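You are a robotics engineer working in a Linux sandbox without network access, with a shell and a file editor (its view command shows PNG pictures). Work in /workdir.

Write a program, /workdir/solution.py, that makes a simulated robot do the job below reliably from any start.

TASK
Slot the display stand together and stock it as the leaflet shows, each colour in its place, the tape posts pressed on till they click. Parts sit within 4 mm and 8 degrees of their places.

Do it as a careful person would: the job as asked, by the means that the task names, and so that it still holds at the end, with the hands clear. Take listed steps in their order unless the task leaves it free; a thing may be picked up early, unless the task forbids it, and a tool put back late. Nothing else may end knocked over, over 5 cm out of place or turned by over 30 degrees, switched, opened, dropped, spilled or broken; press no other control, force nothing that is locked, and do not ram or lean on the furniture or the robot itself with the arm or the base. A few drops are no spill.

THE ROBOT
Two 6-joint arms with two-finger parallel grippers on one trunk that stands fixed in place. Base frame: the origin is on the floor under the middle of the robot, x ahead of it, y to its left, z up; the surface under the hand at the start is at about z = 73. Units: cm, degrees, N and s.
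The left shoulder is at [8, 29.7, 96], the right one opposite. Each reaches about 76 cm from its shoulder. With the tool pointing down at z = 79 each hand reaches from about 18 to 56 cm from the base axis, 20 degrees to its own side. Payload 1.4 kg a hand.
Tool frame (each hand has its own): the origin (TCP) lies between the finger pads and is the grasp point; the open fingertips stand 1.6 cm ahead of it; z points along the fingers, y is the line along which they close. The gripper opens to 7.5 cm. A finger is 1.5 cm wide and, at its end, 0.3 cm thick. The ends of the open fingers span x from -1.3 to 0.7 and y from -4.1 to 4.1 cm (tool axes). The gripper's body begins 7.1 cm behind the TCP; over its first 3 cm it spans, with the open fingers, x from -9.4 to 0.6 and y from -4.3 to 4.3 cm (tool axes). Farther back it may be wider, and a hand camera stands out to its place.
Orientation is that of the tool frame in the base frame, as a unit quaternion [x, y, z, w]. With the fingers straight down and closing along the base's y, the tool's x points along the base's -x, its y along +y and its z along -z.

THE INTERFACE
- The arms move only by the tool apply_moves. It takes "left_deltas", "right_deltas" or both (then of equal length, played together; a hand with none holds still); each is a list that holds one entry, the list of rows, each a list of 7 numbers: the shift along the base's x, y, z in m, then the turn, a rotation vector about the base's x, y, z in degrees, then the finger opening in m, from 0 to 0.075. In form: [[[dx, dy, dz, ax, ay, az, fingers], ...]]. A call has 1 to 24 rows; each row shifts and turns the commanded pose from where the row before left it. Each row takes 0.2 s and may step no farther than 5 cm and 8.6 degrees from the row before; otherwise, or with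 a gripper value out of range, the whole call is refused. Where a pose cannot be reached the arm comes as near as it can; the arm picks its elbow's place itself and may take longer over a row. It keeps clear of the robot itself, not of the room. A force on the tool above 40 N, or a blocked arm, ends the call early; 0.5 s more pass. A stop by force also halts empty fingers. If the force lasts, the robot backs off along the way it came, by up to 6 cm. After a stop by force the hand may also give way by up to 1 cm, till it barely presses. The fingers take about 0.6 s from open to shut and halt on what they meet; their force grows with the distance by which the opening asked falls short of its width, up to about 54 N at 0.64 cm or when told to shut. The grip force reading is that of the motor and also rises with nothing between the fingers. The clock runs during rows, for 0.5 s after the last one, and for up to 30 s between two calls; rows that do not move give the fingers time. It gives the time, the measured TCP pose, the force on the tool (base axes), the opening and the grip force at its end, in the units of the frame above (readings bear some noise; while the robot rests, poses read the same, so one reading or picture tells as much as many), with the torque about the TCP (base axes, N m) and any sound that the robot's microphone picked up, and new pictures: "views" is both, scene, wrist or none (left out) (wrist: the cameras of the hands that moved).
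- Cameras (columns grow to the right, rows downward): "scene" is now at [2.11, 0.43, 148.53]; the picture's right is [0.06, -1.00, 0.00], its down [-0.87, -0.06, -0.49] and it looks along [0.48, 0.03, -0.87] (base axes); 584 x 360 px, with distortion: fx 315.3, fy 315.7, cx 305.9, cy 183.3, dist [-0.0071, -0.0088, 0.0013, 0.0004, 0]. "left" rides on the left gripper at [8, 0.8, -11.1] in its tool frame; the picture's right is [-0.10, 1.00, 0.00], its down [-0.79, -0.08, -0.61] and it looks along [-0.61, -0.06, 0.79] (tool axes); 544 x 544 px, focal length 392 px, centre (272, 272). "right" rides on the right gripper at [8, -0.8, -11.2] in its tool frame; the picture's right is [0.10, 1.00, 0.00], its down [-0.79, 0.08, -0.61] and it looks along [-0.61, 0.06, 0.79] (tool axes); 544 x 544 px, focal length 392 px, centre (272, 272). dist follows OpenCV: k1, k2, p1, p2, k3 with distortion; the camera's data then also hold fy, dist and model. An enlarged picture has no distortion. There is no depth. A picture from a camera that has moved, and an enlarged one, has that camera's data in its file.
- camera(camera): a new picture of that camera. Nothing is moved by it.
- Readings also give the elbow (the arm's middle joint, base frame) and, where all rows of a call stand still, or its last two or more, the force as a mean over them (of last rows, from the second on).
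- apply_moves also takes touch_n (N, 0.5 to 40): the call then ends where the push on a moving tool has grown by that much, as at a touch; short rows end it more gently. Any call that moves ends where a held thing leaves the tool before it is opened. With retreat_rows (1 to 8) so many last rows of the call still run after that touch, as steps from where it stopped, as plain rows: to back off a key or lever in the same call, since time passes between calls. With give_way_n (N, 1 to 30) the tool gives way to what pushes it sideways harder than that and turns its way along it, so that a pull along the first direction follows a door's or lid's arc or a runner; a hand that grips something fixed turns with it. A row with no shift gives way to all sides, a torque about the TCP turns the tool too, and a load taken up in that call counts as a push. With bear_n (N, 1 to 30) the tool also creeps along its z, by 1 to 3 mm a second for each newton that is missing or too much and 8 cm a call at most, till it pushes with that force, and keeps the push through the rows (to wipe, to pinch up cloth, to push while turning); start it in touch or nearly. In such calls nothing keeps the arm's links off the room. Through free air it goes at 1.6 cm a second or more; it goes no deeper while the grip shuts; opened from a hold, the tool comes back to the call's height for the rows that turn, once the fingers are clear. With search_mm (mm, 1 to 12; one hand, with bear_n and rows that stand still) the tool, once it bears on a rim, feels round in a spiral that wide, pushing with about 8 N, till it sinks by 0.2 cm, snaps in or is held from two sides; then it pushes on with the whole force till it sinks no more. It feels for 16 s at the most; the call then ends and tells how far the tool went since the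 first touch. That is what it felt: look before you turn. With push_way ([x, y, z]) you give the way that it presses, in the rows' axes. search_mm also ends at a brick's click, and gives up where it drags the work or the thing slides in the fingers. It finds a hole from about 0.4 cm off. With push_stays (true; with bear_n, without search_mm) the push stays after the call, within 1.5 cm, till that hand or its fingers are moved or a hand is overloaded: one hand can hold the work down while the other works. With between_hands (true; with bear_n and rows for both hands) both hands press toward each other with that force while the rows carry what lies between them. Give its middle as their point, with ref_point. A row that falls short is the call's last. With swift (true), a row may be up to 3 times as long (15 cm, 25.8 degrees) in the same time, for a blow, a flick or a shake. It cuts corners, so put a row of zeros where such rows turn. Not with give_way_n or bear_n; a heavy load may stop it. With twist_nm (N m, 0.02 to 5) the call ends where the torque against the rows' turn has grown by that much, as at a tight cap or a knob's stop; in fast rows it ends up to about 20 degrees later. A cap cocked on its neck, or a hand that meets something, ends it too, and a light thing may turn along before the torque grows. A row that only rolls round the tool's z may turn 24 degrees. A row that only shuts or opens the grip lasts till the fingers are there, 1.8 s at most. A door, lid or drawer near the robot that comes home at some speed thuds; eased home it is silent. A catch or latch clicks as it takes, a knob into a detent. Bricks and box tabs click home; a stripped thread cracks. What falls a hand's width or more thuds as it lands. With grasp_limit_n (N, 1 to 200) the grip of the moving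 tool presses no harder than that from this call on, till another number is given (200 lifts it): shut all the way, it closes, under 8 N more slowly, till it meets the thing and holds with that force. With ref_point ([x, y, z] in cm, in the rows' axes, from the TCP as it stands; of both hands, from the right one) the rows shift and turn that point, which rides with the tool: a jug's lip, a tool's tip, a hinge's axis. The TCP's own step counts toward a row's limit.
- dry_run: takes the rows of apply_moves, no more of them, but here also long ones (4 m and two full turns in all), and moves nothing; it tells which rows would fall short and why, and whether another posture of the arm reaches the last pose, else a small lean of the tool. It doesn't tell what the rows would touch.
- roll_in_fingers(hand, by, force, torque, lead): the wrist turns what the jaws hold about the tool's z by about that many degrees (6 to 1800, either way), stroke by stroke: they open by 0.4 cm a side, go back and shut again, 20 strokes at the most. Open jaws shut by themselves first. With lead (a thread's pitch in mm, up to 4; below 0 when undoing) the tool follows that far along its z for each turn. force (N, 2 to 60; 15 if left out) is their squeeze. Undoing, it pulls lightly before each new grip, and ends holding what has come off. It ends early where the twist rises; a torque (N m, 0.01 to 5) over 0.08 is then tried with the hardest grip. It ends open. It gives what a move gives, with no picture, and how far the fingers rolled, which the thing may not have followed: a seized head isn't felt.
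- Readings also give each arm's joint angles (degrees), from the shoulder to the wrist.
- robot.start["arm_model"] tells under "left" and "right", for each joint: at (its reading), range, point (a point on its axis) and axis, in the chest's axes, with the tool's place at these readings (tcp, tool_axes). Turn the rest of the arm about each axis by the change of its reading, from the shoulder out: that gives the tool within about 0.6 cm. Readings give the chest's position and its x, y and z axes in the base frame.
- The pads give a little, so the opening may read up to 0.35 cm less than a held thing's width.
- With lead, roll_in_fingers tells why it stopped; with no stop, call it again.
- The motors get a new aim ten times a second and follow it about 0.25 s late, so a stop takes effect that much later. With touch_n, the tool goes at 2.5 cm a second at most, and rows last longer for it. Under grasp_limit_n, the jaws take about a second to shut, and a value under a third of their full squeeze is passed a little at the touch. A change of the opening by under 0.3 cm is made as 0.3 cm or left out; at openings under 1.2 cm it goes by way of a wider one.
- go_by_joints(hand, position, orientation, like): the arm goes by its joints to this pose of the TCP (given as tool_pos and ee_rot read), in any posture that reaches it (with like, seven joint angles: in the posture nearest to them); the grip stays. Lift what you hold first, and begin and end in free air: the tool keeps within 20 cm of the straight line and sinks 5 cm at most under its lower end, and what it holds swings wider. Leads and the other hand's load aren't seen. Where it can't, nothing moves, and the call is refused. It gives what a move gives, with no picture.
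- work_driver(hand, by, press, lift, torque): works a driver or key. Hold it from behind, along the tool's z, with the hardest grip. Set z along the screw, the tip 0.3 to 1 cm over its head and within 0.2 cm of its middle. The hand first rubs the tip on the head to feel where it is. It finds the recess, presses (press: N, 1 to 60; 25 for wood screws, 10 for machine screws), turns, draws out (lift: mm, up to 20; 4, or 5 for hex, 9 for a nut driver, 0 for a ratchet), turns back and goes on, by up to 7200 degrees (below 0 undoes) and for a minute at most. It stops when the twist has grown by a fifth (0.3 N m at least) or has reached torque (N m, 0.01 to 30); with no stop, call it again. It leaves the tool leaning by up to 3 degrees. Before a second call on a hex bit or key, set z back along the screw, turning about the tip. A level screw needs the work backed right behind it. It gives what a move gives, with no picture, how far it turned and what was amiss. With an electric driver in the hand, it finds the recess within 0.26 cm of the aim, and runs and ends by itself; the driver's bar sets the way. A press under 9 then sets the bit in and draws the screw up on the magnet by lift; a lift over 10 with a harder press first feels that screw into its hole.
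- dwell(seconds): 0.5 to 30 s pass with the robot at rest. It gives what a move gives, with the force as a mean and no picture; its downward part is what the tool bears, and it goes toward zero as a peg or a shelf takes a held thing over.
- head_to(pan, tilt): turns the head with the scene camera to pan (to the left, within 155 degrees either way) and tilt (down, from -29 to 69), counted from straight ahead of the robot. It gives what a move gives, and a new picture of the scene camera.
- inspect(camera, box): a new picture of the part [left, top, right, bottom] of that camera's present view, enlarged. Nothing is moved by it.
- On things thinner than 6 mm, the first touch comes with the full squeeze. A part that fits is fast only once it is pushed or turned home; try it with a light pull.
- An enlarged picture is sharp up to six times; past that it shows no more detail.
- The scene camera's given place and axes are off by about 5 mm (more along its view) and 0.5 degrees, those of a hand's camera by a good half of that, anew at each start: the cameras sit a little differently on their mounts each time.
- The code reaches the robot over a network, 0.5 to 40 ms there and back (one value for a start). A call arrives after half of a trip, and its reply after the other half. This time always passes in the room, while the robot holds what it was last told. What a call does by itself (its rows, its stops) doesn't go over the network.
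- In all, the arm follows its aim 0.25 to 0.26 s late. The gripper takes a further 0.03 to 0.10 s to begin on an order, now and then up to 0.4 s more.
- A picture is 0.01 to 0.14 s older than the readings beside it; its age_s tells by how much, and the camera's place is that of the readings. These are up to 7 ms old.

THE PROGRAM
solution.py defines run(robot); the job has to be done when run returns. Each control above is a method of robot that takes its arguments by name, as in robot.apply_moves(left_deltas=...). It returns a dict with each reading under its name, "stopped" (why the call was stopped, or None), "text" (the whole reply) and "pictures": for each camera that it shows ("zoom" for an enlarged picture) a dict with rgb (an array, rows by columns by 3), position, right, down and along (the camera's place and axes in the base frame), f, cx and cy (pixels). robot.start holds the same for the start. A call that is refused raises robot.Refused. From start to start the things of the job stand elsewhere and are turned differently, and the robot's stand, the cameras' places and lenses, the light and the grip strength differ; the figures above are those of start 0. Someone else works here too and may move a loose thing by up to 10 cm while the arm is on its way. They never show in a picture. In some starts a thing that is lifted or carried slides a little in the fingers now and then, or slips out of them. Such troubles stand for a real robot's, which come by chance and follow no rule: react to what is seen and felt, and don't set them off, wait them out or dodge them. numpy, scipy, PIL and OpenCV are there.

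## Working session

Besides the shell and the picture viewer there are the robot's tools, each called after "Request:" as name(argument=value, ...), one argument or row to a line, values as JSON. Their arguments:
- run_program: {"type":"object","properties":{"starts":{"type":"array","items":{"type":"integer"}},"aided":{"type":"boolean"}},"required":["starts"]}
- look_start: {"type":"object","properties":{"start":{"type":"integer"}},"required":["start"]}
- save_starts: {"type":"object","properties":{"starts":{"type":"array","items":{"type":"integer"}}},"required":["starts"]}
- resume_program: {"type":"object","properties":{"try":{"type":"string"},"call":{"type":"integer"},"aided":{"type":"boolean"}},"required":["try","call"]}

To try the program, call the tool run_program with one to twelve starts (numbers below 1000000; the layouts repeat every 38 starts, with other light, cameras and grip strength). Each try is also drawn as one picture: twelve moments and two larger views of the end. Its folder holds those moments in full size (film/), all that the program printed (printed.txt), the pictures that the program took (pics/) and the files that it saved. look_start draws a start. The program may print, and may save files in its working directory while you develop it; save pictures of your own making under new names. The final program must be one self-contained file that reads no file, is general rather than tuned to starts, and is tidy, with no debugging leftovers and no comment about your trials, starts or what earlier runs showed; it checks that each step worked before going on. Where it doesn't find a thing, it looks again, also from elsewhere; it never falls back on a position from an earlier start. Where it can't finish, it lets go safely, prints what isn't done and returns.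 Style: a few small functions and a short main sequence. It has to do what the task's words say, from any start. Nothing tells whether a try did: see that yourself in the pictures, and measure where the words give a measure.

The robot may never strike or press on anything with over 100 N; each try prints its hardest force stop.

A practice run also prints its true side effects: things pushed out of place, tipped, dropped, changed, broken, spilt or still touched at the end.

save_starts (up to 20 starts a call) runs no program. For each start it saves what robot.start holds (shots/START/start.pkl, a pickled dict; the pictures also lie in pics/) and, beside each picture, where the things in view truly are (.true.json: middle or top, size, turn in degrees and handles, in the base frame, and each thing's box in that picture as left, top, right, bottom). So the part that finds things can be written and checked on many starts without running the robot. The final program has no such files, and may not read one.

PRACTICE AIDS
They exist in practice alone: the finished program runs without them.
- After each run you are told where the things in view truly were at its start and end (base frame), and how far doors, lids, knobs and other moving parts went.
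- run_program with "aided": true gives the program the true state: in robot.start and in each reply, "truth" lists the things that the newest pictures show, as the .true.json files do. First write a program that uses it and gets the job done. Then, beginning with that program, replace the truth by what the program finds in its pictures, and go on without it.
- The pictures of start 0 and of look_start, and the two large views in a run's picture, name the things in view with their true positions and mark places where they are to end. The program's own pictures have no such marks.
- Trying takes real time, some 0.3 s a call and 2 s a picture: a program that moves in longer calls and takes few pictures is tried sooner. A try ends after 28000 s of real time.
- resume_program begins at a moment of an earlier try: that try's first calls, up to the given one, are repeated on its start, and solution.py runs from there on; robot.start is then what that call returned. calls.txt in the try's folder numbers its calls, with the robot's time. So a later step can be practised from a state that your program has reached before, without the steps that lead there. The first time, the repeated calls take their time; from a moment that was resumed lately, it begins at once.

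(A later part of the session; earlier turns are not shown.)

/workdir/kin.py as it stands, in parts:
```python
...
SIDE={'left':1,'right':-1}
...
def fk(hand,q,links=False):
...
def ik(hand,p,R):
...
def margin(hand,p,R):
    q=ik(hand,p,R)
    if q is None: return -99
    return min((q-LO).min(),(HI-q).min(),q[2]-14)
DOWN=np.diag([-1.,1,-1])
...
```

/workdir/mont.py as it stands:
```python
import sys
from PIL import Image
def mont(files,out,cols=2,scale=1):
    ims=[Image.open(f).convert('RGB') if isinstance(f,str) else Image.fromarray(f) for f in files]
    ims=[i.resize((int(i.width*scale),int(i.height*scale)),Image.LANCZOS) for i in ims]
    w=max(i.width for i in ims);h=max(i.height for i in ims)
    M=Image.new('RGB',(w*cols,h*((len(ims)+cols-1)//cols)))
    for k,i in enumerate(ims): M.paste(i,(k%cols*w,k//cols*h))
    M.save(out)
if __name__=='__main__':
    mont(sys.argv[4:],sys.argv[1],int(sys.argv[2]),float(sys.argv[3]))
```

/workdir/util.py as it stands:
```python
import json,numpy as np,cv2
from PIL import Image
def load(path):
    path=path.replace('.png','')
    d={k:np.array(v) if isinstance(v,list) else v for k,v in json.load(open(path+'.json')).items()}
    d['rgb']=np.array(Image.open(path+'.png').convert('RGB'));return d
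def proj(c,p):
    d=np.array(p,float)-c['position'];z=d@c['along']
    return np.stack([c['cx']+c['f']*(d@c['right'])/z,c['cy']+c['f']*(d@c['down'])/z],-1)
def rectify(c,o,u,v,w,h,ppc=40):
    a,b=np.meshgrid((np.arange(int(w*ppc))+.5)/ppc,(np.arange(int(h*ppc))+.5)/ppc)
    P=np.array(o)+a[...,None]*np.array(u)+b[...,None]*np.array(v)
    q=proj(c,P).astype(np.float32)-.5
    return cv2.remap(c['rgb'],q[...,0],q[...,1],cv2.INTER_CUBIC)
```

View /tmp/m.png

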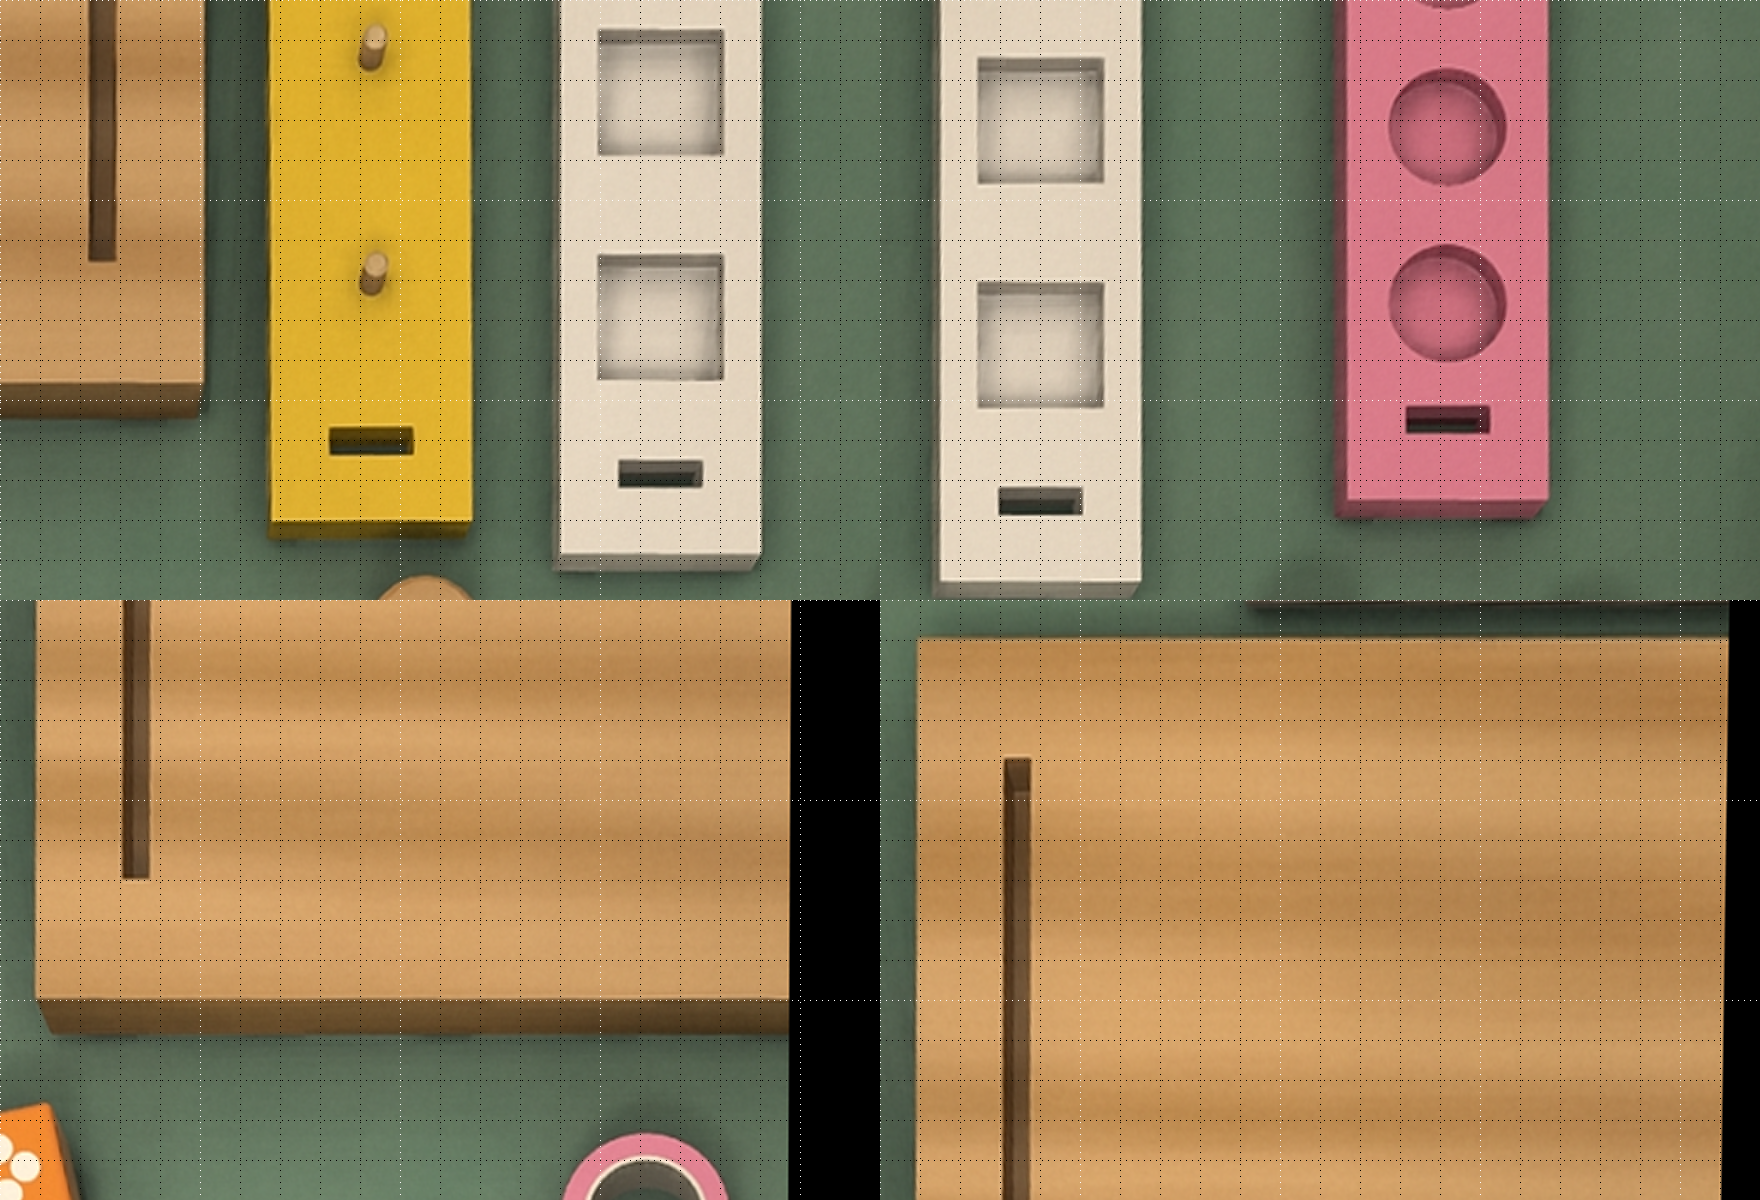

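```bash
mkdir -p /workdir/src; cd /workdir; cat > src/a_geom.py <<'E'
import cv2
import numpy as np
from scipy.spatial.transform import Rotation

cv2.setNumThreads(1)
X, Y, Z = np.eye(3)
RNG = np.random.default_rng(0)


# ---------------------------------------------------------------- poses

def rot(axis, degrees):
    return Rotation.from_rotvec(np.asarray(axis, float) * degrees, degrees=True).as_matrix()


def pose(p=(0, 0, 0), R=np.eye(3)):
    T = np.eye(4)
    T[:3, :3], T[:3, 3] = R, p
    return T


def inv(T):
    return pose(-T[:3, :3].T @ T[:3, 3], T[:3, :3].T)


def apply(T, points):
    return np.asarray(points, float) @ T[:3, :3].T + T[:3, 3]


def unit(v):
    return v / np.maximum(np.linalg.norm(v, axis=-1, keepdims=True), 1e-9)


def shifted(T, shift):
    return pose(T[:3, 3] + shift, T[:3, :3])


def twist(step, pivot):
    """The motion that shifts pivot by step[:3] (cm) and turns about it by step[3:] (degrees)."""
    R = rot(step[3:], 1)
    return pose(pivot + step[:3] - R @ pivot, R)


def gap(A, B):
    """Shift and turn, in base axes, that lead from pose A to pose B."""
    return np.r_[B[:3, 3] - A[:3, 3], Rotation.from_matrix(B[:3, :3] @ A[:3, :3].T).as_rotvec(degrees=True)]


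def yaw_of(T):
    return np.degrees(np.arctan2(T[1, 0], T[0, 0]))


def tilt_of(T):
    return np.degrees(np.arccos(np.clip(T[2, 2], -1, 1)))


def wrap(angle, period=360):
    return (angle + period / 2) % period - period / 2
E
cat > src/c_fit.py <<'E'
# ---------------------------------------------------------------- shapes and their edges

class Shape:
    """Points along a part's edges, with the two faces that meet there, and the solids that fill it."""

    def __init__(self, colour, spacing):
        self.colour, self.spacing = unit(np.array(colour, float)), spacing
        self.rows, self.boxes, self.rounds = np.zeros((0, 4, 3)), [], []

    def edge(self, a, b, face1, face2):
        length = np.linalg.norm(b - a)
        count = max(1, round(length / self.spacing * (1.5 if length < 4 else 1)))
        for share in (np.arange(count) + 0.5) / count:
            self.rows = np.r_[self.rows, [[a + share * (b - a), unit(b - a), face1, face2]]]

    def rim(self, corners, face, hole=False):
        """The border of a flat face, or of a hole in it; the corners run anticlockwise about face."""
        corners = np.array(corners, float)
        for a, b in zip(corners, np.roll(corners, -1, 0)):
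            self.edge(a, b, face, unit(np.cross(b - a, face)) * (-1 if hole else 1))

    def plate(self, corners, across):
        """A flat outline, anticlockwise about across, drawn out by that vector."""
        corners, face = np.array(corners, float), unit(across)
        self.rim(corners + across, face)
        self.rim(corners[::-1], -face)
        for a, b, c in zip(np.roll(corners, 1, 0), corners, np.roll(corners, -1, 0)):
            if np.cross(b - a, c - b) @ face > 0.7 * np.linalg.norm(b - a) * np.linalg.norm(c - b):
                self.edge(b, b + across, unit(np.cross(b - a, face)), unit(np.cross(c - b, face)))

    def block(self, half_x, half_y, low, high):
        self.plate(square(0, 0, half_x, half_y, low), Z * (high - low))
        self.boxes.append([(-half_x, -half_y, low), (half_x, half_y, high)])

    def circle(self, x, y, z, radius, face, hole=False):
        for angle in np.linspace(0, 360, max(12, round(11 * radius / self.spacing)), endpoint=False):
            out = rot(Z, angle) @ X
            self.rows = np.r_[self.rows, [[[x, y, z] + radius * out, np.cross(Z, out), face, -out if hole else out]]]

    def cylinder(self, x, y, radius, low, high):
        self.circle(x, y, high, radius, Z)
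        self.circle(x, y, low, radius, -Z)
        self.rounds.append((x, y, radius, low, high))

    def seen_from(self, eye):
        """Edge points turned to the eye: place, direction, the way into the part, and whether both sides show it."""
        point, along, face1, face2 = self.rows.transpose(1, 0, 2)
        ray = unit(eye - point)
        shows1, shows2 = (face1 * ray).sum(1), (face2 * ray).sum(1)
        rows = np.c_[point, along, np.where((shows1 > shows2)[:, None], -face2, -face1),
                     np.minimum(shows1, shows2) > 0, face1 + face2][np.maximum(shows1, shows2) > 0.06]
        for x, y, radius, low, high in self.rounds:
            to = eye[:2] - [x, y]
            spread = np.degrees(np.arccos(min(1, radius / np.linalg.norm(to))))
            for out in (rot(Z, s * spread) @ unit(np.r_[to, 0]) for s in (-1, 1)):
                for z in np.linspace(low + 0.15, high - 0.15, round(2 * (high - low) / self.spacing) + 1):
                    rows = np.r_[rows, [np.r_[[x, y, z] + radius * out, Z, -out, 0, out]]]
        return rows

    def hides(self, eye, points):
        ray, hidden = points - eye, np.zeros(len(points), bool)
        ray = np.where(abs(ray) < 1e-9, 1e-9, ray)
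        for low, high in self.boxes:
            a, b = (low - eye) / ray, (high - eye) / ray
            hidden |= np.minimum(a, b).max(1).clip(0) < np.maximum(a, b).min(1).clip(max=1)
        for x, y, radius, low, high in self.rounds:
            off, flat = eye[:2] - [x, y], (ray[:, :2] ** 2).sum(1)
            mid = -(ray[:, :2] @ off) / flat
            half = np.sqrt(np.maximum(mid ** 2 - (off @ off - radius ** 2) / flat, 0))
            a, b = (low - eye[2]) / ray[:, 2], (high - eye[2]) / ray[:, 2]
            hidden |= np.maximum(mid - half, np.minimum(a, b)).clip(0) < np.minimum(mid + half, np.maximum(a, b)).clip(max=1)
        return hidden


def square(x, y, half_x, half_y, z):
    return [(x - half_x, y - half_y, z), (x + half_x, y - half_y, z), (x + half_x, y + half_y, z), (x - half_x, y + half_y, z)]


# ---------------------------------------------------------------- pictures and fitting

class View:
    """A picture with its camera: T holds the camera's right, down and along axes and its place."""

    def __init__(self, picture, gain=1.0):
        self.f, self.centre = picture["f"], np.array([picture["cx"], picture["cy"]]) - 0.5
        self.rgb = (picture["rgb"] * gain).astype(np.float32)
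        if "dist" in picture:
            lens = np.array([[self.f, 0, self.centre[0]], [0, picture["fy"], self.centre[1]], [0, 0, 1]])
            plain = np.array([[self.f, 0, self.centre[0]], [0, self.f, self.centre[1]], [0, 0, 1]])
            self.rgb = cv2.undistort(self.rgb, lens, picture["dist"], None, plain)
        axes = np.array([picture[k] for k in ("right", "down", "along")]).T
        self.T = pose(picture["position"], Rotation.from_matrix(axes).as_matrix())
        self.smooth = cv2.GaussianBlur(self.rgb, (0, 0), 0.8)
        self.free = np.zeros(self.rgb.shape[:2], np.uint8)
        self.free[3:-3, 3:-3] = 1

    def pixels(self, points):
        local = apply(inv(self.T), points)
        return self.centre + self.f * local[..., :2] / np.maximum(local[..., 2:], 0.5)

    def on_level(self, pixel, z):
        """The point at height z that shows at this pixel."""
        ray = self.T[:3, :3] @ np.r_[(np.asarray(pixel) - self.centre) / self.f, 1]
        return self.T[:3, 3] + ray * (z - self.T[2, 3]) / ray[2]

    def sample(self, image, pixels):
        pixels = pixels.astype(np.float32)
        return cv2.remap(image, pixels[..., 0], pixels[..., 1], cv2.INTER_LINEAR)

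    def cover(self, points, margin):
        """Leave out the part of the picture that a convex solid with these corners hides."""
        hull = cv2.convexHull(self.pixels(points).clip(-4000, 4000).astype(np.int32))
        cv2.fillConvexPoly(self.free, hull, 0)
        cv2.polylines(self.free, [hull], True, 0, 2 * margin)


def visible_edges(view, bodies, others):
    """The bodies' edge points that should show in the view, in base axes, with their colours."""
    eye, found = view.T[:3, 3], []
    for shape, T in bodies:
        rows = shape.seen_from(apply(inv(T), eye))
        R = T[:3, :3].T
        found.append(np.c_[apply(T, rows[:, :3]), rows[:, 3:6] @ R, rows[:, 6:9] @ R, rows[:, 9],
                           rows[:, 10:] @ R, np.tile(shape.colour, (len(rows), 1))])
    rows = np.concatenate(found)
    rows = rows[apply(inv(view.T), rows[:, :3])[:, 2] > 3]
    if len(rows):
        rows = rows[view.sample(view.free, view.pixels(rows[None, :, :3]))[0] > 0]
    for shape, T in list(bodies) + list(others):
        rows = rows[~shape.hides(apply(inv(T), eye), apply(inv(T), rows[:, :3] + 0.06 * rows[:, 10:13]))]
    return rows


def edge_search(view, rows, pivot, reach):
    """Looks across each expected edge. Gives how a twist moves it, and the edges found: worth and offset."""
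    point, steps = rows[:, :3], np.arange(-reach - 3, reach + 4)
    at = view.pixels(point)
    along = unit(view.pixels(point + 0.01 * rows[:, 3:6]) - at)
    across = along[:, ::-1] * [1, -1]
    across *= np.where(((view.pixels(point + 0.01 * rows[:, 6:9]) - at) * across).sum(1) < 0, -1, 1)[:, None]
    push = np.stack([((view.pixels(point + 0.01 * axis) - at) * across).sum(1) * 100 for axis in (X, Y, Z)], 1)
    slope = np.c_[push, np.radians(np.cross(point - pivot, push))]
    line = at[:, None] + steps[:, None] * across[:, None]
    left, mid, right = (view.sample(view.smooth, line + s * along[:, None]) for s in (-1.5, 0, 1.5))
    colour = (left + mid + right) / 3
    change = np.linalg.norm(colour[:, 2:] - colour[:, :-2], axis=2)
    before, peak, after = change[:, 1:-3], change[:, 2:-2], change[:, 3:-1]
    askew = np.linalg.norm(left - right, axis=2)[:, 3:-3] / 1.5
    contrast = peak / (np.linalg.norm(colour[:, 3:-3], axis=2) + 40)
    worth = ((peak > before) & (peak >= after)) * contrast ** 2 / (contrast ** 2 + 0.05 ** 2)
    worth *= np.exp(-(askew / (0.55 * peak + 1e-6)) ** 2) * (peak > 4)
    alike = np.exp(-(1 - (unit(colour) * rows[:, None, 13:16]).sum(2)) / 0.018)
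    worth *= 0.2 + 0.8 * alike[:, 6:] * np.where(rows[:, 9:10] > 0, np.sqrt(alike[:, :-6]), 1)
    worth *= view.sample(view.free, line[:, 3:-3])
    offset = steps[3:-3] + 0.5 * (before - after) / np.minimum(before - 2 * peak + after, -1e-6)
    return slope, worth.astype(np.float32), np.where(worth > 0, offset, 0).astype(np.float32)


def settle(slope, worth, offset, guesses, widths, start):
    """Draws each guess to the edges near it, with a narrowing window. Gives guesses, scores and information."""
    reach, index = worth.shape[1] // 2, np.arange(len(slope))
    share = min(1, 60 / len(slope))
    for width in widths:
        kernel = np.exp(-0.5 * (np.arange(-int(3 * width), int(3 * width) + 1) / width) ** 2)[None].astype(np.float32)
        mass, moment = (cv2.filter2D(a, -1, kernel, borderType=cv2.BORDER_CONSTANT) for a in (worth, worth * offset))
        for _ in range(3):
            column = np.rint(guesses @ slope.T + reach).astype(int).clip(0, 2 * reach)
            near = mass[index, column].clip(0)
            weight = near / (near + 0.3) * share / (0.4 * width) ** 2
            facts = np.einsum("hn,ni,nj->hij", weight, slope, slope, optimize=True) + np.eye(slope.shape[1])
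            pull = (weight * moment[index, column] / (near + 1e-6)) @ slope - start
            guesses = np.linalg.solve(facts, pull[..., None])[..., 0]
    return guesses, near.clip(max=1).sum(1) * share - 0.35 * ((guesses + start) ** 2).sum(1), facts


def best_guess(slope, worth, offset, start):
    """Tries many poses within the doubt and keeps the one that meets the most edges."""
    reach = worth.shape[1] // 2
    width = max(2.0, reach / 12)
    spread = cv2.GaussianBlur(worth, (6 * int(width) + 1, 1), width).clip(max=0.4 / width)
    guesses = RNG.normal(size=(2500, slope.shape[1])) * RNG.uniform(0.3, 1.4, (2500, 1)) - start
    some = RNG.permutation(len(slope))[:300]
    column = np.rint(guesses @ slope[some].T + reach).astype(int).clip(0, 2 * reach)
    guesses = np.r_[guesses[np.argsort(-spread[some, column].sum(1))[:50]], [0 * start]]
    guesses, scores, _ = settle(slope, worth, offset, guesses, np.geomspace(1.3 * width, 1.3, 4), start)
    return guesses[scores.argmax()]


class Fit:
    """The motion, within doubt (6 x n, a twist about pivot for each sigma), that lays the bodies on the pictures."""

    def __init__(self, views, bodies, pivot, doubt, others=()):
        state, self.motion = np.zeros(doubt.shape[1]), np.eye(4)
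        self.match, self.count, self.spread = 0.0, 0, doubt @ doubt.T
        for stage in range(5):
            moved = [(shape, self.motion @ T) for shape, T in bodies]
            seen = [(view, visible_edges(view, moved, others)) for view in views]
            seen = [(view, rows) for view, rows in seen if len(rows) > 3]
            if sum(len(rows) for _, rows in seen) < 12:
                return
            centre = apply(self.motion, pivot)
            if stage == 0:
                slope = np.concatenate([edge_search(view, rows, centre, 1)[0] for view, rows in seen]) @ doubt
                wide = int(np.clip(3 * np.percentile(np.linalg.norm(slope, axis=1), 85), 10, 110))
            reach = (wide, max(10, wide // 2), 10, 6, 6)[stage]
            slope, worth, offset = map(np.concatenate, zip(*(edge_search(view, rows, centre, reach) for view, rows in seen)))
            slope = slope @ doubt
            if stage < 2:
                state = state + best_guess(slope, worth, offset, state)
            else:
                step, _, facts = settle(slope, worth, offset, 0 * state[None], (2.0, 1.2) if stage == 2 else (1.0,), state)
                state = state + step[0]
            self.motion = twist(doubt @ state, pivot)
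        self.hits = (worth * (abs(offset - (slope @ step[0])[:, None]) < 1.3)).max(1)
        self.match, self.count = float((self.hits > 0.25).mean()), len(self.hits)
        self.spread, self.state = doubt @ np.linalg.inv(facts[0]) @ doubt.T, state


def doubt(shift, turn):
    """Independent doubts about a pose: cm along and degrees about the base axes."""
    sigma = np.r_[np.ones(3) * shift, np.ones(3) * turn]
    return np.diag(sigma)[:, sigma > 0]
E
cat > dev.py <<'E'
import json,glob,pickle,time
from PIL import Image
for f in ['a_geom','c_fit']: exec(open(f'/workdir/src/{f}.py').read())
np.set_printoptions(precision=2,suppress=True,linewidth=170)
from util import load
from mont import mont
def draw(view,bodies,others=(),scale=1):
    im=cv2.resize(view.rgb.clip(0,255).astype(np.uint8),None,fx=scale,fy=scale,interpolation=cv2.INTER_CUBIC)
    rows=visible_edges(view,bodies,others)
    if len(rows):
        s,w,o=edge_search(view,rows,np.zeros(3),3)
        ok=(w*(abs(o)<1.3)).max(1)>.25
        for p,k in zip((view.pixels(rows[:,:3])+.5)*scale-.5,ok):
            cv2.circle(im,tuple(np.rint(p*8).astype(int)),8,(0,255,255) if k else (255,0,0),-1,cv2.LINE_AA,3)
    cs,_=cv2.findContours(cv2.resize(view.free,None,fx=scale,fy=scale),cv2.RETR_LIST,cv2.CHAIN_APPROX_SIMPLE)
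    cv2.drawContours(im,cs,-1,(0,0,255),1)
    return im
def rect(view,o,u,v,w,h,ppc=40,grid=True):
    a,b=np.meshgrid(np.arange(int(w*ppc))/ppc,np.arange(int(h*ppc))/ppc)
    im=view.sample(view.rgb,view.pixels(np.array(o)+a[...,None]*np.array(u)+b[...,None]*np.array(v))).clip(0,255).astype(np.uint8)
    if grid:
        for i in range(0,im.shape[1],ppc): im[::6,i]=255 if i//ppc%5==0 else 0
        for i in range(0,im.shape[0],ppc): im[i,::6]=255 if i//ppc%5==0 else 0
    return im
E
cat > t1.py <<'E'
from dev import *
B=Shape((215,160,100),0.6);B.block(10,12,-1.8,0)
for y in(-9.5,9.5):B.rim(square(0,y,7.04,.34,0),Z,True)
H=Shape((110,60,140),0.6);H.plate([(-11.5,.3,0),(11.5,.3,0),(11.5,.3,5.6),(-11.5,.3,5.6)],-.6*Y)
TB=pose([51.5,4.5,74.8]);TH=pose([55.7,23.4,73.6],rot(Z,12))
P='runs/007_start38/pics/'
V=[View(load(P+'%03d_zoom'%i)) for i in (8,9,10,11)]
t=time.time();f=Fit(V,[(B,TB)],TB[:3,3],doubt(1,.6));print(time.time()-t,f.match,f.count,gap(TB,f.motion@TB),np.sqrt(np.diag(f.spread)))
ims=[draw(v,[(B,f.motion@TB)]) for v in V[:1]]
W=[View(load(P+n)) for n in('021_right','022_zoom','023_zoom')]
t=time.time();f=Fit(W[:2],[(B,TB),(H,TH)],np.array([49,1.5,86]),doubt(.7,3));print(time.time()-t,f.match,f.count,gap(TB,f.motion@TB),f.state,np.sqrt(np.diag(f.spread)))
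for v in W: v.T=inv(f.motion)@v.T
ims+=[draw(v,[(B,TB),(H,TH)]) for v in W[:2]]
TS=pose([55.2,28.4,73.6],rot(Z,12));R=TS[:3,:3]
ims.append(rect(W[1],apply(TS,[10,-.3,21]),-R[:,0],-Z,20,22,27))
ims.append(rect(W[2],apply(TS,[10,-.3,21]),-R[:,0],-Z,10,11,54))
ims.append(rect(W[1],apply(TH,[0,-.3,7]),-R[:,0],-Z,13,8,44))
mont(ims,'/tmp/m.png',3)
E
python3 t1.py
```

```text
0.07678961753845215 0.993103448275862 435 [ 0.71  0.94  0.62  0.55 -0.16 -0.33] [0.02 0.01 0.03 0.12 0.07 0.06]
0.08076357841491699 0.6809421841541756 467 [ 0.4   0.47  0.51  0.77 -0.21 -1.35] [ 0.42  0.54  0.65  0.26 -0.07 -0.45] [0.03 0.04 0.02 0.06 0.08 0.07]
```

View /tmp/m.png

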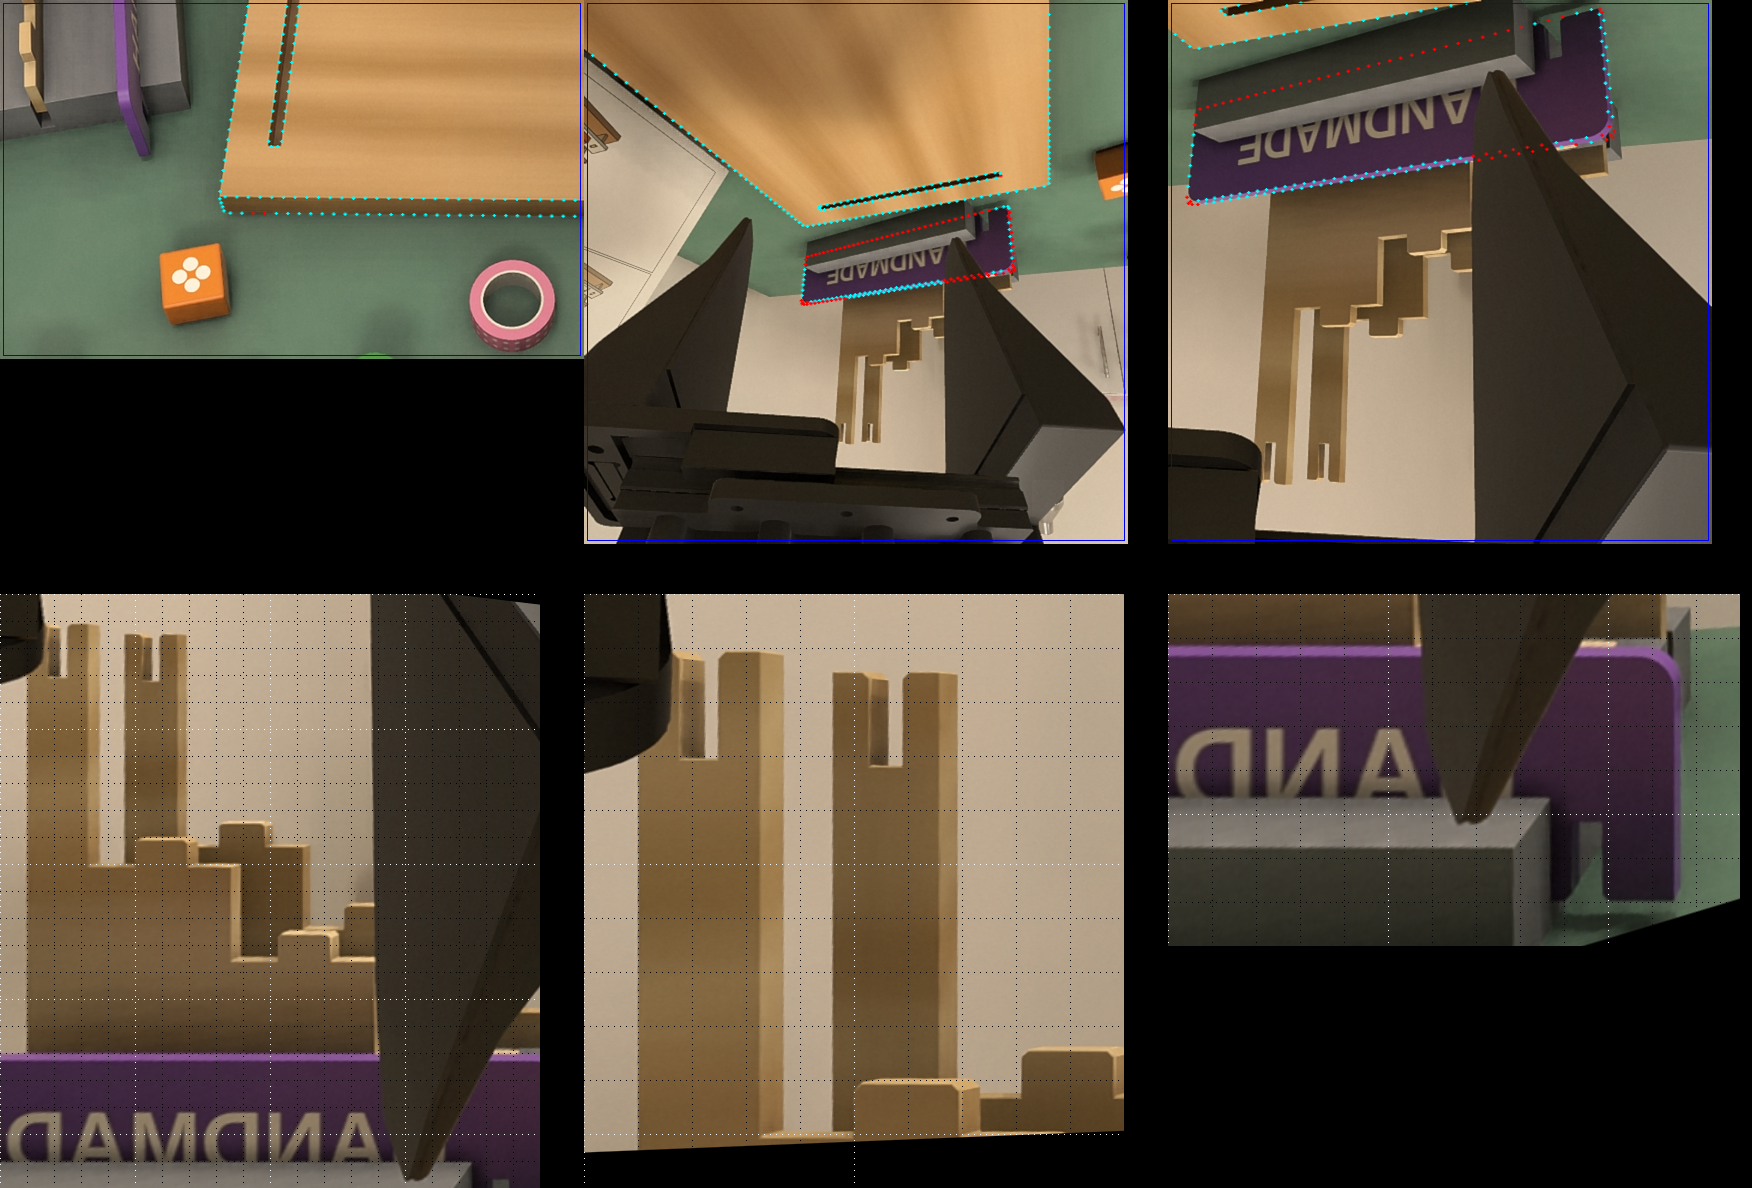

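```bash
cd /workdir
cat > solution.py <<'E'
import numpy as np, pickle, sys
sys.path.insert(0,'/workdir')
from kin import *
LOG=[]
def run(robot):
    rng=np.random.default_rng(1)
    r=robot.start
    def park(h):
        s=SIDE[h];R=rot([0,0,1],s*70)@DOWN
        robot.go_by_joints(hand=h,position=[14,s*52,100],orientation=Rot.from_matrix(R).as_quat())
    park('left');park('right')
    r=robot.head_to(pan=0,tilt=52)
    for h in ('right','left'):
        s=SIDE[h]
        p=np.array([35,s*8,96.]);R=rot(Z,-s*25)@rot(Y,-15)@DOWN
        r=robot.go_by_joints(hand=h,position=p,orientation=Rot.from_matrix(R).as_quat())
        def go(p2,R2,tag,views=None,hold=2,grip=0.075,n=None):
            nonlocal p,R
            d=p2-p;a=Rot.from_matrix(R2@R.T).as_rotvec(degrees=True)
            n=n or int(max(np.linalg.norm(d)/2.5,np.linalg.norm(a)/6))+1
            rows=[list(d/100/n)+list(a/n)+[grip]]*n+[[0]*6+[grip]]*hold
            r=robot.apply_moves(**{h+'_deltas':[rows]},**({'views':views} if views else {}))
            p,R=p2,R2
            LOG.append((tag,h,p,R,{k:v for k,v in r.items() if k!='text'}))
            return r
        print(robot.dry_run(**{h+'_deltas':[[[0,0,0.01,0,0,0,0.075]]]})['text'])
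        for i in range(30):
            while True:
                p2=np.array([rng.uniform(38,56),rng.uniform(-6,12),rng.uniform(83,97)]);R2=rot(Z,-s*rng.uniform(-15,55))@rot(Y,-rng.uniform(0,35))@DOWN
                if margin(h,p2,R2)>8 and ik(h,p2,R2)[2]>45:break
            go(p2,R2,'far','wrist')
            if i%5==0:
                go(p,R,'wait',hold=10)
                q=ik(h,p,R);d=rng.choice([-1,1],6)*.4
                for k in list(range(1,7))+list(range(5,-7,-1)):
                    go(*fk(h,q+k*d),'step','wrist' if k in(6,-6) else None)
        go(np.array([35,s*8,96.]),rot(Z,-s*25)@rot(Y,-15)@DOWN,'far')
        for g in (0.06,0.045,0.03,0.015,0.0,0.075): go(p,R,'grip','wrist',hold=4,grip=g)
        park(h)
    pickle.dump(LOG,open('log.pkl','wb'))
E
```

```text
(no output)
```

Request:
run_program(
  starts=[38,76],
)

```text
start 38: the program ran to its end; ended at 437 s after 311 calls; force stops 0; side effects: none; picture: runs/008_start38/film.png
truly, at the start (base frame, cm): stand base middle [51.5, 4.5, 73.9], turned -90.0 degrees; stepped side middle [54.2, 33.3, 83.5], turned -78.0 degrees; stepped side middle [55.2, 28.4, 83.5], turned -78.0 degrees; header sign middle [55.7, 23.4, 76.4], turned 12.0 degrees; stand shelf middle [49.2, -18.9, 73.5], turned 0.0 degrees; stand shelf middle [51.2, -29.0, 73.5], turned 0.0 degrees; stand shelf middle [50.0, -11.7, 74.0], turned 0.0 degrees; washi tape roll middle [29.3, -19.4, 73.7], turned 96.0 degrees; flower stamp middle [36.9, 17.1, 74.2], turned -78.0 degrees; washi tape roll middle [36.2, 1.3, 73.7], turned -30.0 degrees; flower stamp middle [31.9, 36.0, 74.2], turned -134.0 degrees; washi tape roll middle [29.3, -0.8, 73.7], turned 86.0 degrees; flower stamp middle [29.6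, 14.6, 74.2], turned 106.0 degrees; glitter jar middle [30.1, 23.4, 74.9], turned 114.0 degrees; glitter jar middle [33.1, 29.2, 74.9], turned -94.0 degrees; glitter jar middle [31.1, 7.6, 74.9], turned 176.0 degrees
truly, at the end (base frame, cm): stand base middle [51.5, 4.5, 73.9], turned -90.0 degrees; stepped side middle [54.2, 33.3, 83.5], turned -78.0 degrees; stepped side middle [55.2, 28.4, 83.5], turned -78.0 degrees; header sign middle [55.7, 23.4, 76.4], turned 12.0 degrees; stand shelf middle [49.2, -18.9, 73.5], turned 0.0 degrees; stand shelf middle [51.2, -29.0, 73.5], turned 0.0 degrees; stand shelf middle [50.0, -11.7, 74.0], turned 0.0 degrees; washi tape roll middle [29.3, -19.4, 73.7], turned 96.0 degrees; flower stamp middle [36.9, 17.1, 74.2], turned -78.0 degrees; washi tape roll middle [36.2, 1.3, 73.7], turned -30.0 degrees; flower stamp middle [31.9, 36.0, 74.2], turned -134.0 degrees; washi tape roll middle [29.3, -0.8, 73.7], turned 86.0 degrees; flower stamp middle [29.6, 14.6, 74.2], turned 106.0 degrees; glitter jar middle [30.1, 23.4, 74.9], turned 114.0 degrees; glitter jar middle [33.1, 29.2, 74.9], turned -94.0 degrees; glitter jar middle [31.1, 7.6, 74.9], turned 176.0 degrees
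every row is in reach
every row is in reach

start 76: the program ran to its end; ended at 441 s after 311 calls; force stops 0; side effects: none; picture: runs/008_start76/film.png
truly, at the start (base frame, cm): stand base middle [51.5, 4.5, 73.9], turned -90.0 degrees; stepped side middle [54.2, 33.3, 83.5], turned -78.0 degrees; stepped side middle [55.2, 28.4, 83.5], turned -78.0 degrees; header sign middle [55.7, 23.4, 76.4], turned 12.0 degrees; stand shelf middle [49.2, -18.9, 73.5], turned 0.0 degrees; stand shelf middle [51.2, -29.0, 73.5], turned 0.0 degrees; stand shelf middle [50.0, -11.7, 74.0], turned 0.0 degrees; washi tape roll middle [29.3, -19.4, 73.7], turned 96.0 degrees; flower stamp middle [36.9, 17.1, 74.2], turned -78.0 degrees; washi tape roll middle [36.2, 1.3, 73.7], turned -30.0 degrees; flower stamp middle [31.9, 36.0, 74.2], turned -134.0 degrees; washi tape roll middle [29.3, -0.8, 73.7], turned 86.0 degrees; flower stamp middle [29.6, 14.6, 74.2], turned 106.0 degrees; glitter jar middle [30.1, 23.4, 74.9], turned 114.0 degrees; glitter jar middle [33.1, 29.2, 74.9], turned -94.0 degrees; glitter jar middle [31.1, 7.6, 74.9], turned 176.0 degrees
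truly, at the end (base frame, cm): stand base middle [51.5, 4.5, 73.9], turned -90.0 degrees; stepped side middle [54.2, 33.3, 83.5], turned -78.0 degrees; stepped side middle [55.2, 28.4, 83.5], turned -78.0 degrees; header sign middle [55.7, 23.4, 76.4], turned 12.0 degrees; stand shelf middle [49.2, -18.9, 73.5], turned 0.0 degrees; stand shelf middle [51.2, -29.0, 73.5], turned 0.0 degrees; stand shelf middle [50.0, -11.7, 74.0], turned 0.0 degrees; washi tape roll middle [29.3, -19.4, 73.7], turned 96.0 degrees; flower stamp middle [36.9, 17.1, 74.2], turned -78.0 degrees; washi tape roll middle [36.2, 1.3, 73.7], turned -30.0 degrees; flower stamp middle [31.9, 36.0, 74.2], turned -134.0 degrees; washi tape roll middle [29.3, -0.8, 73.7], turned 86.0 degrees; flower stamp middle [29.6, 14.6, 74.2], turned 106.0 degrees; glitter jar middle [30.1, 23.4, 74.9], turned 114.0 degrees; glitter jar middle [33.1, 29.2, 74.9], turned -94.0 degrees; glitter jar middle [31.1, 7.6, 74.9], turned 176.0 degrees
every row is in reach
every row is in reach
```

```bash
cd /workdir; cat > t2.py <<'E'
import pickle,sys
from kin import *
L=pickle.load(open(sys.argv[1],'rb'))
prev=None
def jt(h,q):
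    p,R=fk(h,q);J=[]
    for j in range(6):
        p2,R2=fk(h,q+np.eye(6)[j]*.01);J.append(np.r_[(p2-p)/100,Rot.from_matrix(R2@R.T).as_rotvec()]/np.radians(.01))
    return np.array(J)
for tag,h,p,R,r in L[:int(sys.argv[2])]:
    qc=ik(h,p,R);q=np.delete(r[h+'_joint angles'],2)
    tau=jt(h,q)@np.r_[r[h+'_wrist_force'],r[h+'_moment']]
    if prev is not None: print(tag.ljust(4),'dq',np.round(q-prev,1),'cmd-q',np.round(qc-q,1),'tau',np.round(tau,2))
    prev=q
E
python3 t2.py runs/008_start38/log.pkl 52
```

```text
wait dq [ 0.   0.  -0.1  0.   0.   0. ] cmd-q [-0.4  1.  -0.8  0.6  0.8  0.6] tau [ 0.5   1.5   2.84  2.56 -0.16 -0.27]
step dq [-0.3  0.   0.   0.   0.   0. ] cmd-q [-0.5  1.4 -1.2  0.2  0.4  0.2] tau [ 0.06  0.22  0.75  0.83 -0.06 -0.09]
step dq [-0.5  0.1  0.   0.  -0.1  0. ] cmd-q [-0.4  1.7 -1.6 -0.2  0.1 -0.2] tau [ 0.03  1.86  3.46  3.15  0.01 -0.26]
step dq [-0.4  0.7 -0.9 -0.1 -0.1 -0.1] cmd-q [-0.4  1.4 -1.1 -0.5 -0.2 -0.5] tau [ 0.09  1.67  3.12  2.88  0.05 -0.22]
step dq [-0.3  1.3 -2.2  0.   0.  -0.3] cmd-q [-0.5  0.5  0.7 -0.9 -0.6 -0.6] tau [ 0.44  1.73  3.39  3.24 -0.05 -0.24]
step dq [-0.4  0.   0.  -0.6 -0.4 -0.5] cmd-q [-0.5  0.9  0.3 -0.7 -0.6 -0.5] tau [ 0.15 -0.26  0.35  0.65 -0.04  0.01]
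step dq [-0.3  0.   0.  -0.8 -0.1 -0.5] cmd-q [-0.6  1.3 -0.1 -0.3 -0.9 -0.4] tau [ 0.25 -1.23 -0.8  -0.16 -0.06  0.1 ]
step dq [0. 0. 0. 0. 0. 0.] cmd-q [-0.2  0.9  0.3  0.1 -0.5 -0. ] tau [ 0.12 -0.72 -0.26  0.16  0.03 -0.01]
step dq [0.2 0.  0.6 0.1 0.  0.1] cmd-q [ 0.   0.5  0.1  0.4 -0.1  0.3] tau [-0.07 -0.67 -1.2  -1.11  0.07  0.06]
step dq [0.1 0.  0.1 0.1 0.2 0.3] cmd-q [0.3 0.1 0.4 0.7 0.1 0.4] tau [-0.19 -0.52 -0.95 -0.91  0.03 -0.04]
step dq [0.2 0.  0.7 0.3 0.  0. ] cmd-q [ 0.5 -0.3  0.1  0.8  0.5  0.8] tau [ 0.15 -0.21 -0.74 -0.84 -0.08  0.05]
step dq [ 0.4 -0.1  0.   0.5  0.   0.6] cmd-q [ 0.5 -0.6  0.5  0.7  0.9  0.6] tau [-0.5  -0.53 -1.5  -1.6   0.08  0.07]
step dq [0.6 0.  0.5 1.2 0.5 0.4] cmd-q [ 0.3 -1.   0.4 -0.1  0.8  0.6] tau [-0.86 -0.72 -1.46 -1.38  0.2   0.02]
step dq [0.4 0.  1.2 0.  0.4 0.3] cmd-q [ 0.3 -1.4 -0.4  0.3  0.8  0.7] tau [-0.37  0.1  -0.74 -1.02  0.07  0.02]
step dq [0.4 0.  0.  0.  0.5 0.3] cmd-q [ 0.3 -1.8  0.   0.7  0.7  0.8] tau [ 0.07 -0.63 -1.86 -1.97 -0.13  0.16]
step dq [ 0.4 -0.2  0.1  0.6  0.4  0.6] cmd-q [ 0.3 -2.   0.3  0.5  0.7  0.6] tau [-0.43 -0.65 -2.18 -2.38  0.08  0.12]
step dq [ 0.2 -0.8  1.1  0.   0.   0.3] cmd-q [ 0.5 -1.6 -0.4  0.9  1.1  0.7] tau [-0.03 -1.38 -3.14 -3.01 -0.08  0.25]
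step dq [ 0.5 -0.4  0.5  0.7  0.6  0.5] cmd-q [ 0.4 -1.6 -0.5  0.6  0.9  0.6] tau [-0.48  0.2  -0.52 -0.82  0.11 -0.01]
step dq [ 0.5 -0.1  0.   0.7  0.6  0.2] cmd-q [ 0.3 -1.9 -0.1  0.3  0.7  0.8] tau [ 0.01  0.33 -0.51 -0.89 -0.06  0.04]
far  dq [ -2.4 -14.4  19.4 -19.9 -10.5 -45.9] cmd-q [-0.4 -1.7  0.4 -0.4 -0.8 -0.8] tau [-0.03 -1.07 -2.74 -2.21  0.04  0.02]
far  dq [ 16.6   9.5 -15.2  -0.8  14.8  36. ] cmd-q [ 0.1  2.1 -2.2  1.5  0.9  0.9] tau [-0.73  1.94  3.6   3.06  0.12 -0.34]
far  dq [-19.3  -0.8  17.2 -20.6 -18.  -37.2] cmd-q [ 0.1  0.3  0.5 -0.7 -0.8 -0.8] tau [ 0.06 -1.51 -1.72 -0.93  0.01  0.03]
far  dq [12.9 -2.5 10.9 -8.9 11.5 20.7] cmd-q [ 0.  -1.7  0.3 -0.6  0.8  0.6] tau [ 0.16 -0.62 -2.6  -1.96 -0.11 -0.02]
far  dq [  1.7 -13.    4.5  24.6  11.7  41. ] cmd-q [ 0.3 -1.9  0.7  0.7  1.   0.6] tau [ 0.11 -0.38 -2.4  -2.1  -0.07  0.23]
wait dq [ 0.  -0.1  0.1  0.   0.   0.1] cmd-q [ 0.3 -1.8  0.6  0.7  1.   0.5] tau [-0.17 -0.21 -2.   -1.82  0.03  0.21]
step dq [ 0.3 -0.5  0.   0.4  0.4  0.4] cmd-q [ 0.4 -1.7  0.2  0.7  1.   0.5] tau [-0.51  0.16 -1.05 -1.12  0.13  0.07]
step dq [ 0.5 -0.4  0.   0.7  0.7  0.6] cmd-q [ 0.3 -1.7 -0.2  0.4  0.7  0.3] tau [-0.07 -0.28 -1.52 -1.29 -0.05  0.16]
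step dq [ 0.2 -0.5 -0.1  0.   0.   0. ] cmd-q [ 0.5 -1.6 -0.5  0.8  1.1  0.7] tau [-0.37  0.16 -1.23 -1.26  0.07  0.09]
step dq [ 0.5 -0.2  0.   0.6  0.5  0.7] cmd-q [ 0.4 -1.8 -0.9  0.6  1.   0.4] tau [-0.34  0.85  0.16 -0.31  0.04 -0.01]
step dq [ 0.5 -0.5 -0.4  0.5  0.4  0.5] cmd-q [ 0.3 -1.7 -0.9  0.5  1.   0.3] tau [-0.48  0.81  0.07 -0.4   0.09 -0.01]
step dq [ 0.3 -0.3 -0.4  0.6  0.5  0.5] cmd-q [ 0.4 -1.8 -0.9  0.3  0.9  0.2] tau [-0.96  1.33  0.95  0.1   0.22 -0.12]
step dq [ 0.   0.   0.   0.   0.  -0.1] cmd-q [ 0.  -1.4 -0.5 -0.1  0.5 -0.1] tau [ 0.67  0.39 -0.96 -1.12 -0.36  0.22]
step dq [-0.2  0.   0.1 -0.3  0.   0. ] cmd-q [-0.2 -1.  -0.2 -0.2  0.1 -0.5] tau [ 0.61 -0.45 -1.8  -1.41 -0.28  0.26]
step dq [-0.1  0.   0.   0.  -0.1  0. ] cmd-q [-0.5 -0.6  0.2 -0.6 -0.2 -0.9] tau [ 0.3  -0.38 -0.95 -0.66 -0.09  0.15]
step dq [-0.3  0.   0.3 -0.7  0.  -0.7] cmd-q [-0.6 -0.2  0.3 -0.3 -0.6 -0.6] tau [ 0.38 -0.99 -1.81 -1.11 -0.11  0.22]
step dq [-0.2  0.1  0.2 -0.1  0.   0. ] cmd-q [-0.8  0.1  0.5 -0.6 -1.  -1. ] tau [ 0.46 -1.11 -1.71 -0.97 -0.08  0.2 ]
step dq [-0.7  0.   0.3 -0.4 -0.7 -0.8] cmd-q [-0.5  0.5  0.6 -0.6 -0.7 -0.6] tau [ 0.39 -0.84 -0.91 -0.37 -0.06  0.11]
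step dq [-0.2  0.   1.1 -0.9 -0.2 -0.1] cmd-q [-0.7  0.9 -0.1 -0.1 -0.9 -0.9] tau [ 0.03 -0.41  0.05  0.27  0.04 -0.02]
step dq [-0.6  0.   0.4 -0.3 -0.5 -0.8] cmd-q [-0.5  1.3 -0.1 -0.2 -0.8 -0.5] tau [ 0.67 -0.51  0.38  0.66 -0.21 -0.03]
step dq [-0.5  0.5  0.  -0.1 -0.5 -0.2] cmd-q [-0.4  1.2  0.3 -0.5 -0.7 -0.7] tau [ 0.4  -0.33 -0.31 -0.09 -0.11  0.06]
step dq [-0.4  0.   0.6 -0.7 -0.3 -0.5] cmd-q [-0.4  1.6  0.1 -0.2 -0.8 -0.6] tau [ 0.02 -0.9  -0.53  0.04  0.05  0.03]
step dq [-0.3  0.4  0.6 -0.7 -0.5 -0.5] cmd-q [-0.5  1.6 -0.1  0.1 -0.7 -0.5] tau [ 0.07 -0.69 -0.5  -0.02  0.04  0.03]
step dq [-0.3  0.6  0.   0.  -0.1  0. ] cmd-q [-0.6  1.4  0.3 -0.3 -1.  -0.9] tau [ 0.28 -0.98 -0.68 -0.06 -0.01  0.05]
far  dq [ -1.9  12.7 -33.1  13.3  -7.2 -25.6] cmd-q [-0.5  1.7 -1.8  1.4 -0.7 -0.7] tau [ 0.68  1.4   3.27  2.92 -0.2  -0.08]
far  dq [-1.6 -2.7 19.6 -4.1 -2.1  8.1] cmd-q [-0.4 -1.6  0.2 -0.5 -0.8  0.4] tau [ 0.32 -0.64 -2.53 -2.16 -0.05  0.21]
far  dq [ -3.   -0.8   8.4 -24.9   0.4 -16.5] cmd-q [-0.4 -1.5  0.5 -0.9 -0.  -0.6] tau [-0.03 -0.83 -2.74 -2.04 -0.02  0.13]
far  dq [ 14.6   6.3 -26.5  22.9  19.2  35.2] cmd-q [-0.1  2.1 -2.3  1.3  1.   0.6] tau [-0.98  1.75  3.42  2.81  0.18 -0.46]
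far  dq [-10.8  -5.    0.8   8.6  -7.1  -5.6] cmd-q [-0.1 -0.9 -1.1  1.2 -0.9 -0.8] tau [ 0.69  0.33 -0.73 -1.09 -0.22  0.24]
wait dq [ 0.   0.   0.   0.1 -0.1  0. ] cmd-q [-0.1 -0.9 -1.1  1.1 -0.8 -0.8] tau [ 0.06  0.28 -0.66 -0.98 -0.    0.21]
step dq [ 0.2  0.   0.   0.3  0.1 -0.5] cmd-q [ 0.1 -1.3 -0.7  0.4 -0.5 -0.7] tau [-0.1   1.23  0.82  0.13  0.02  0.06]
step dq [ 0.1 -0.4  0.  -0.1  0.  -0.6] cmd-q [ 0.4 -1.3 -0.3  0.1 -0.1 -0.5] tau [ 0.28 -1.21 -2.92 -2.56 -0.06  0.35]
```

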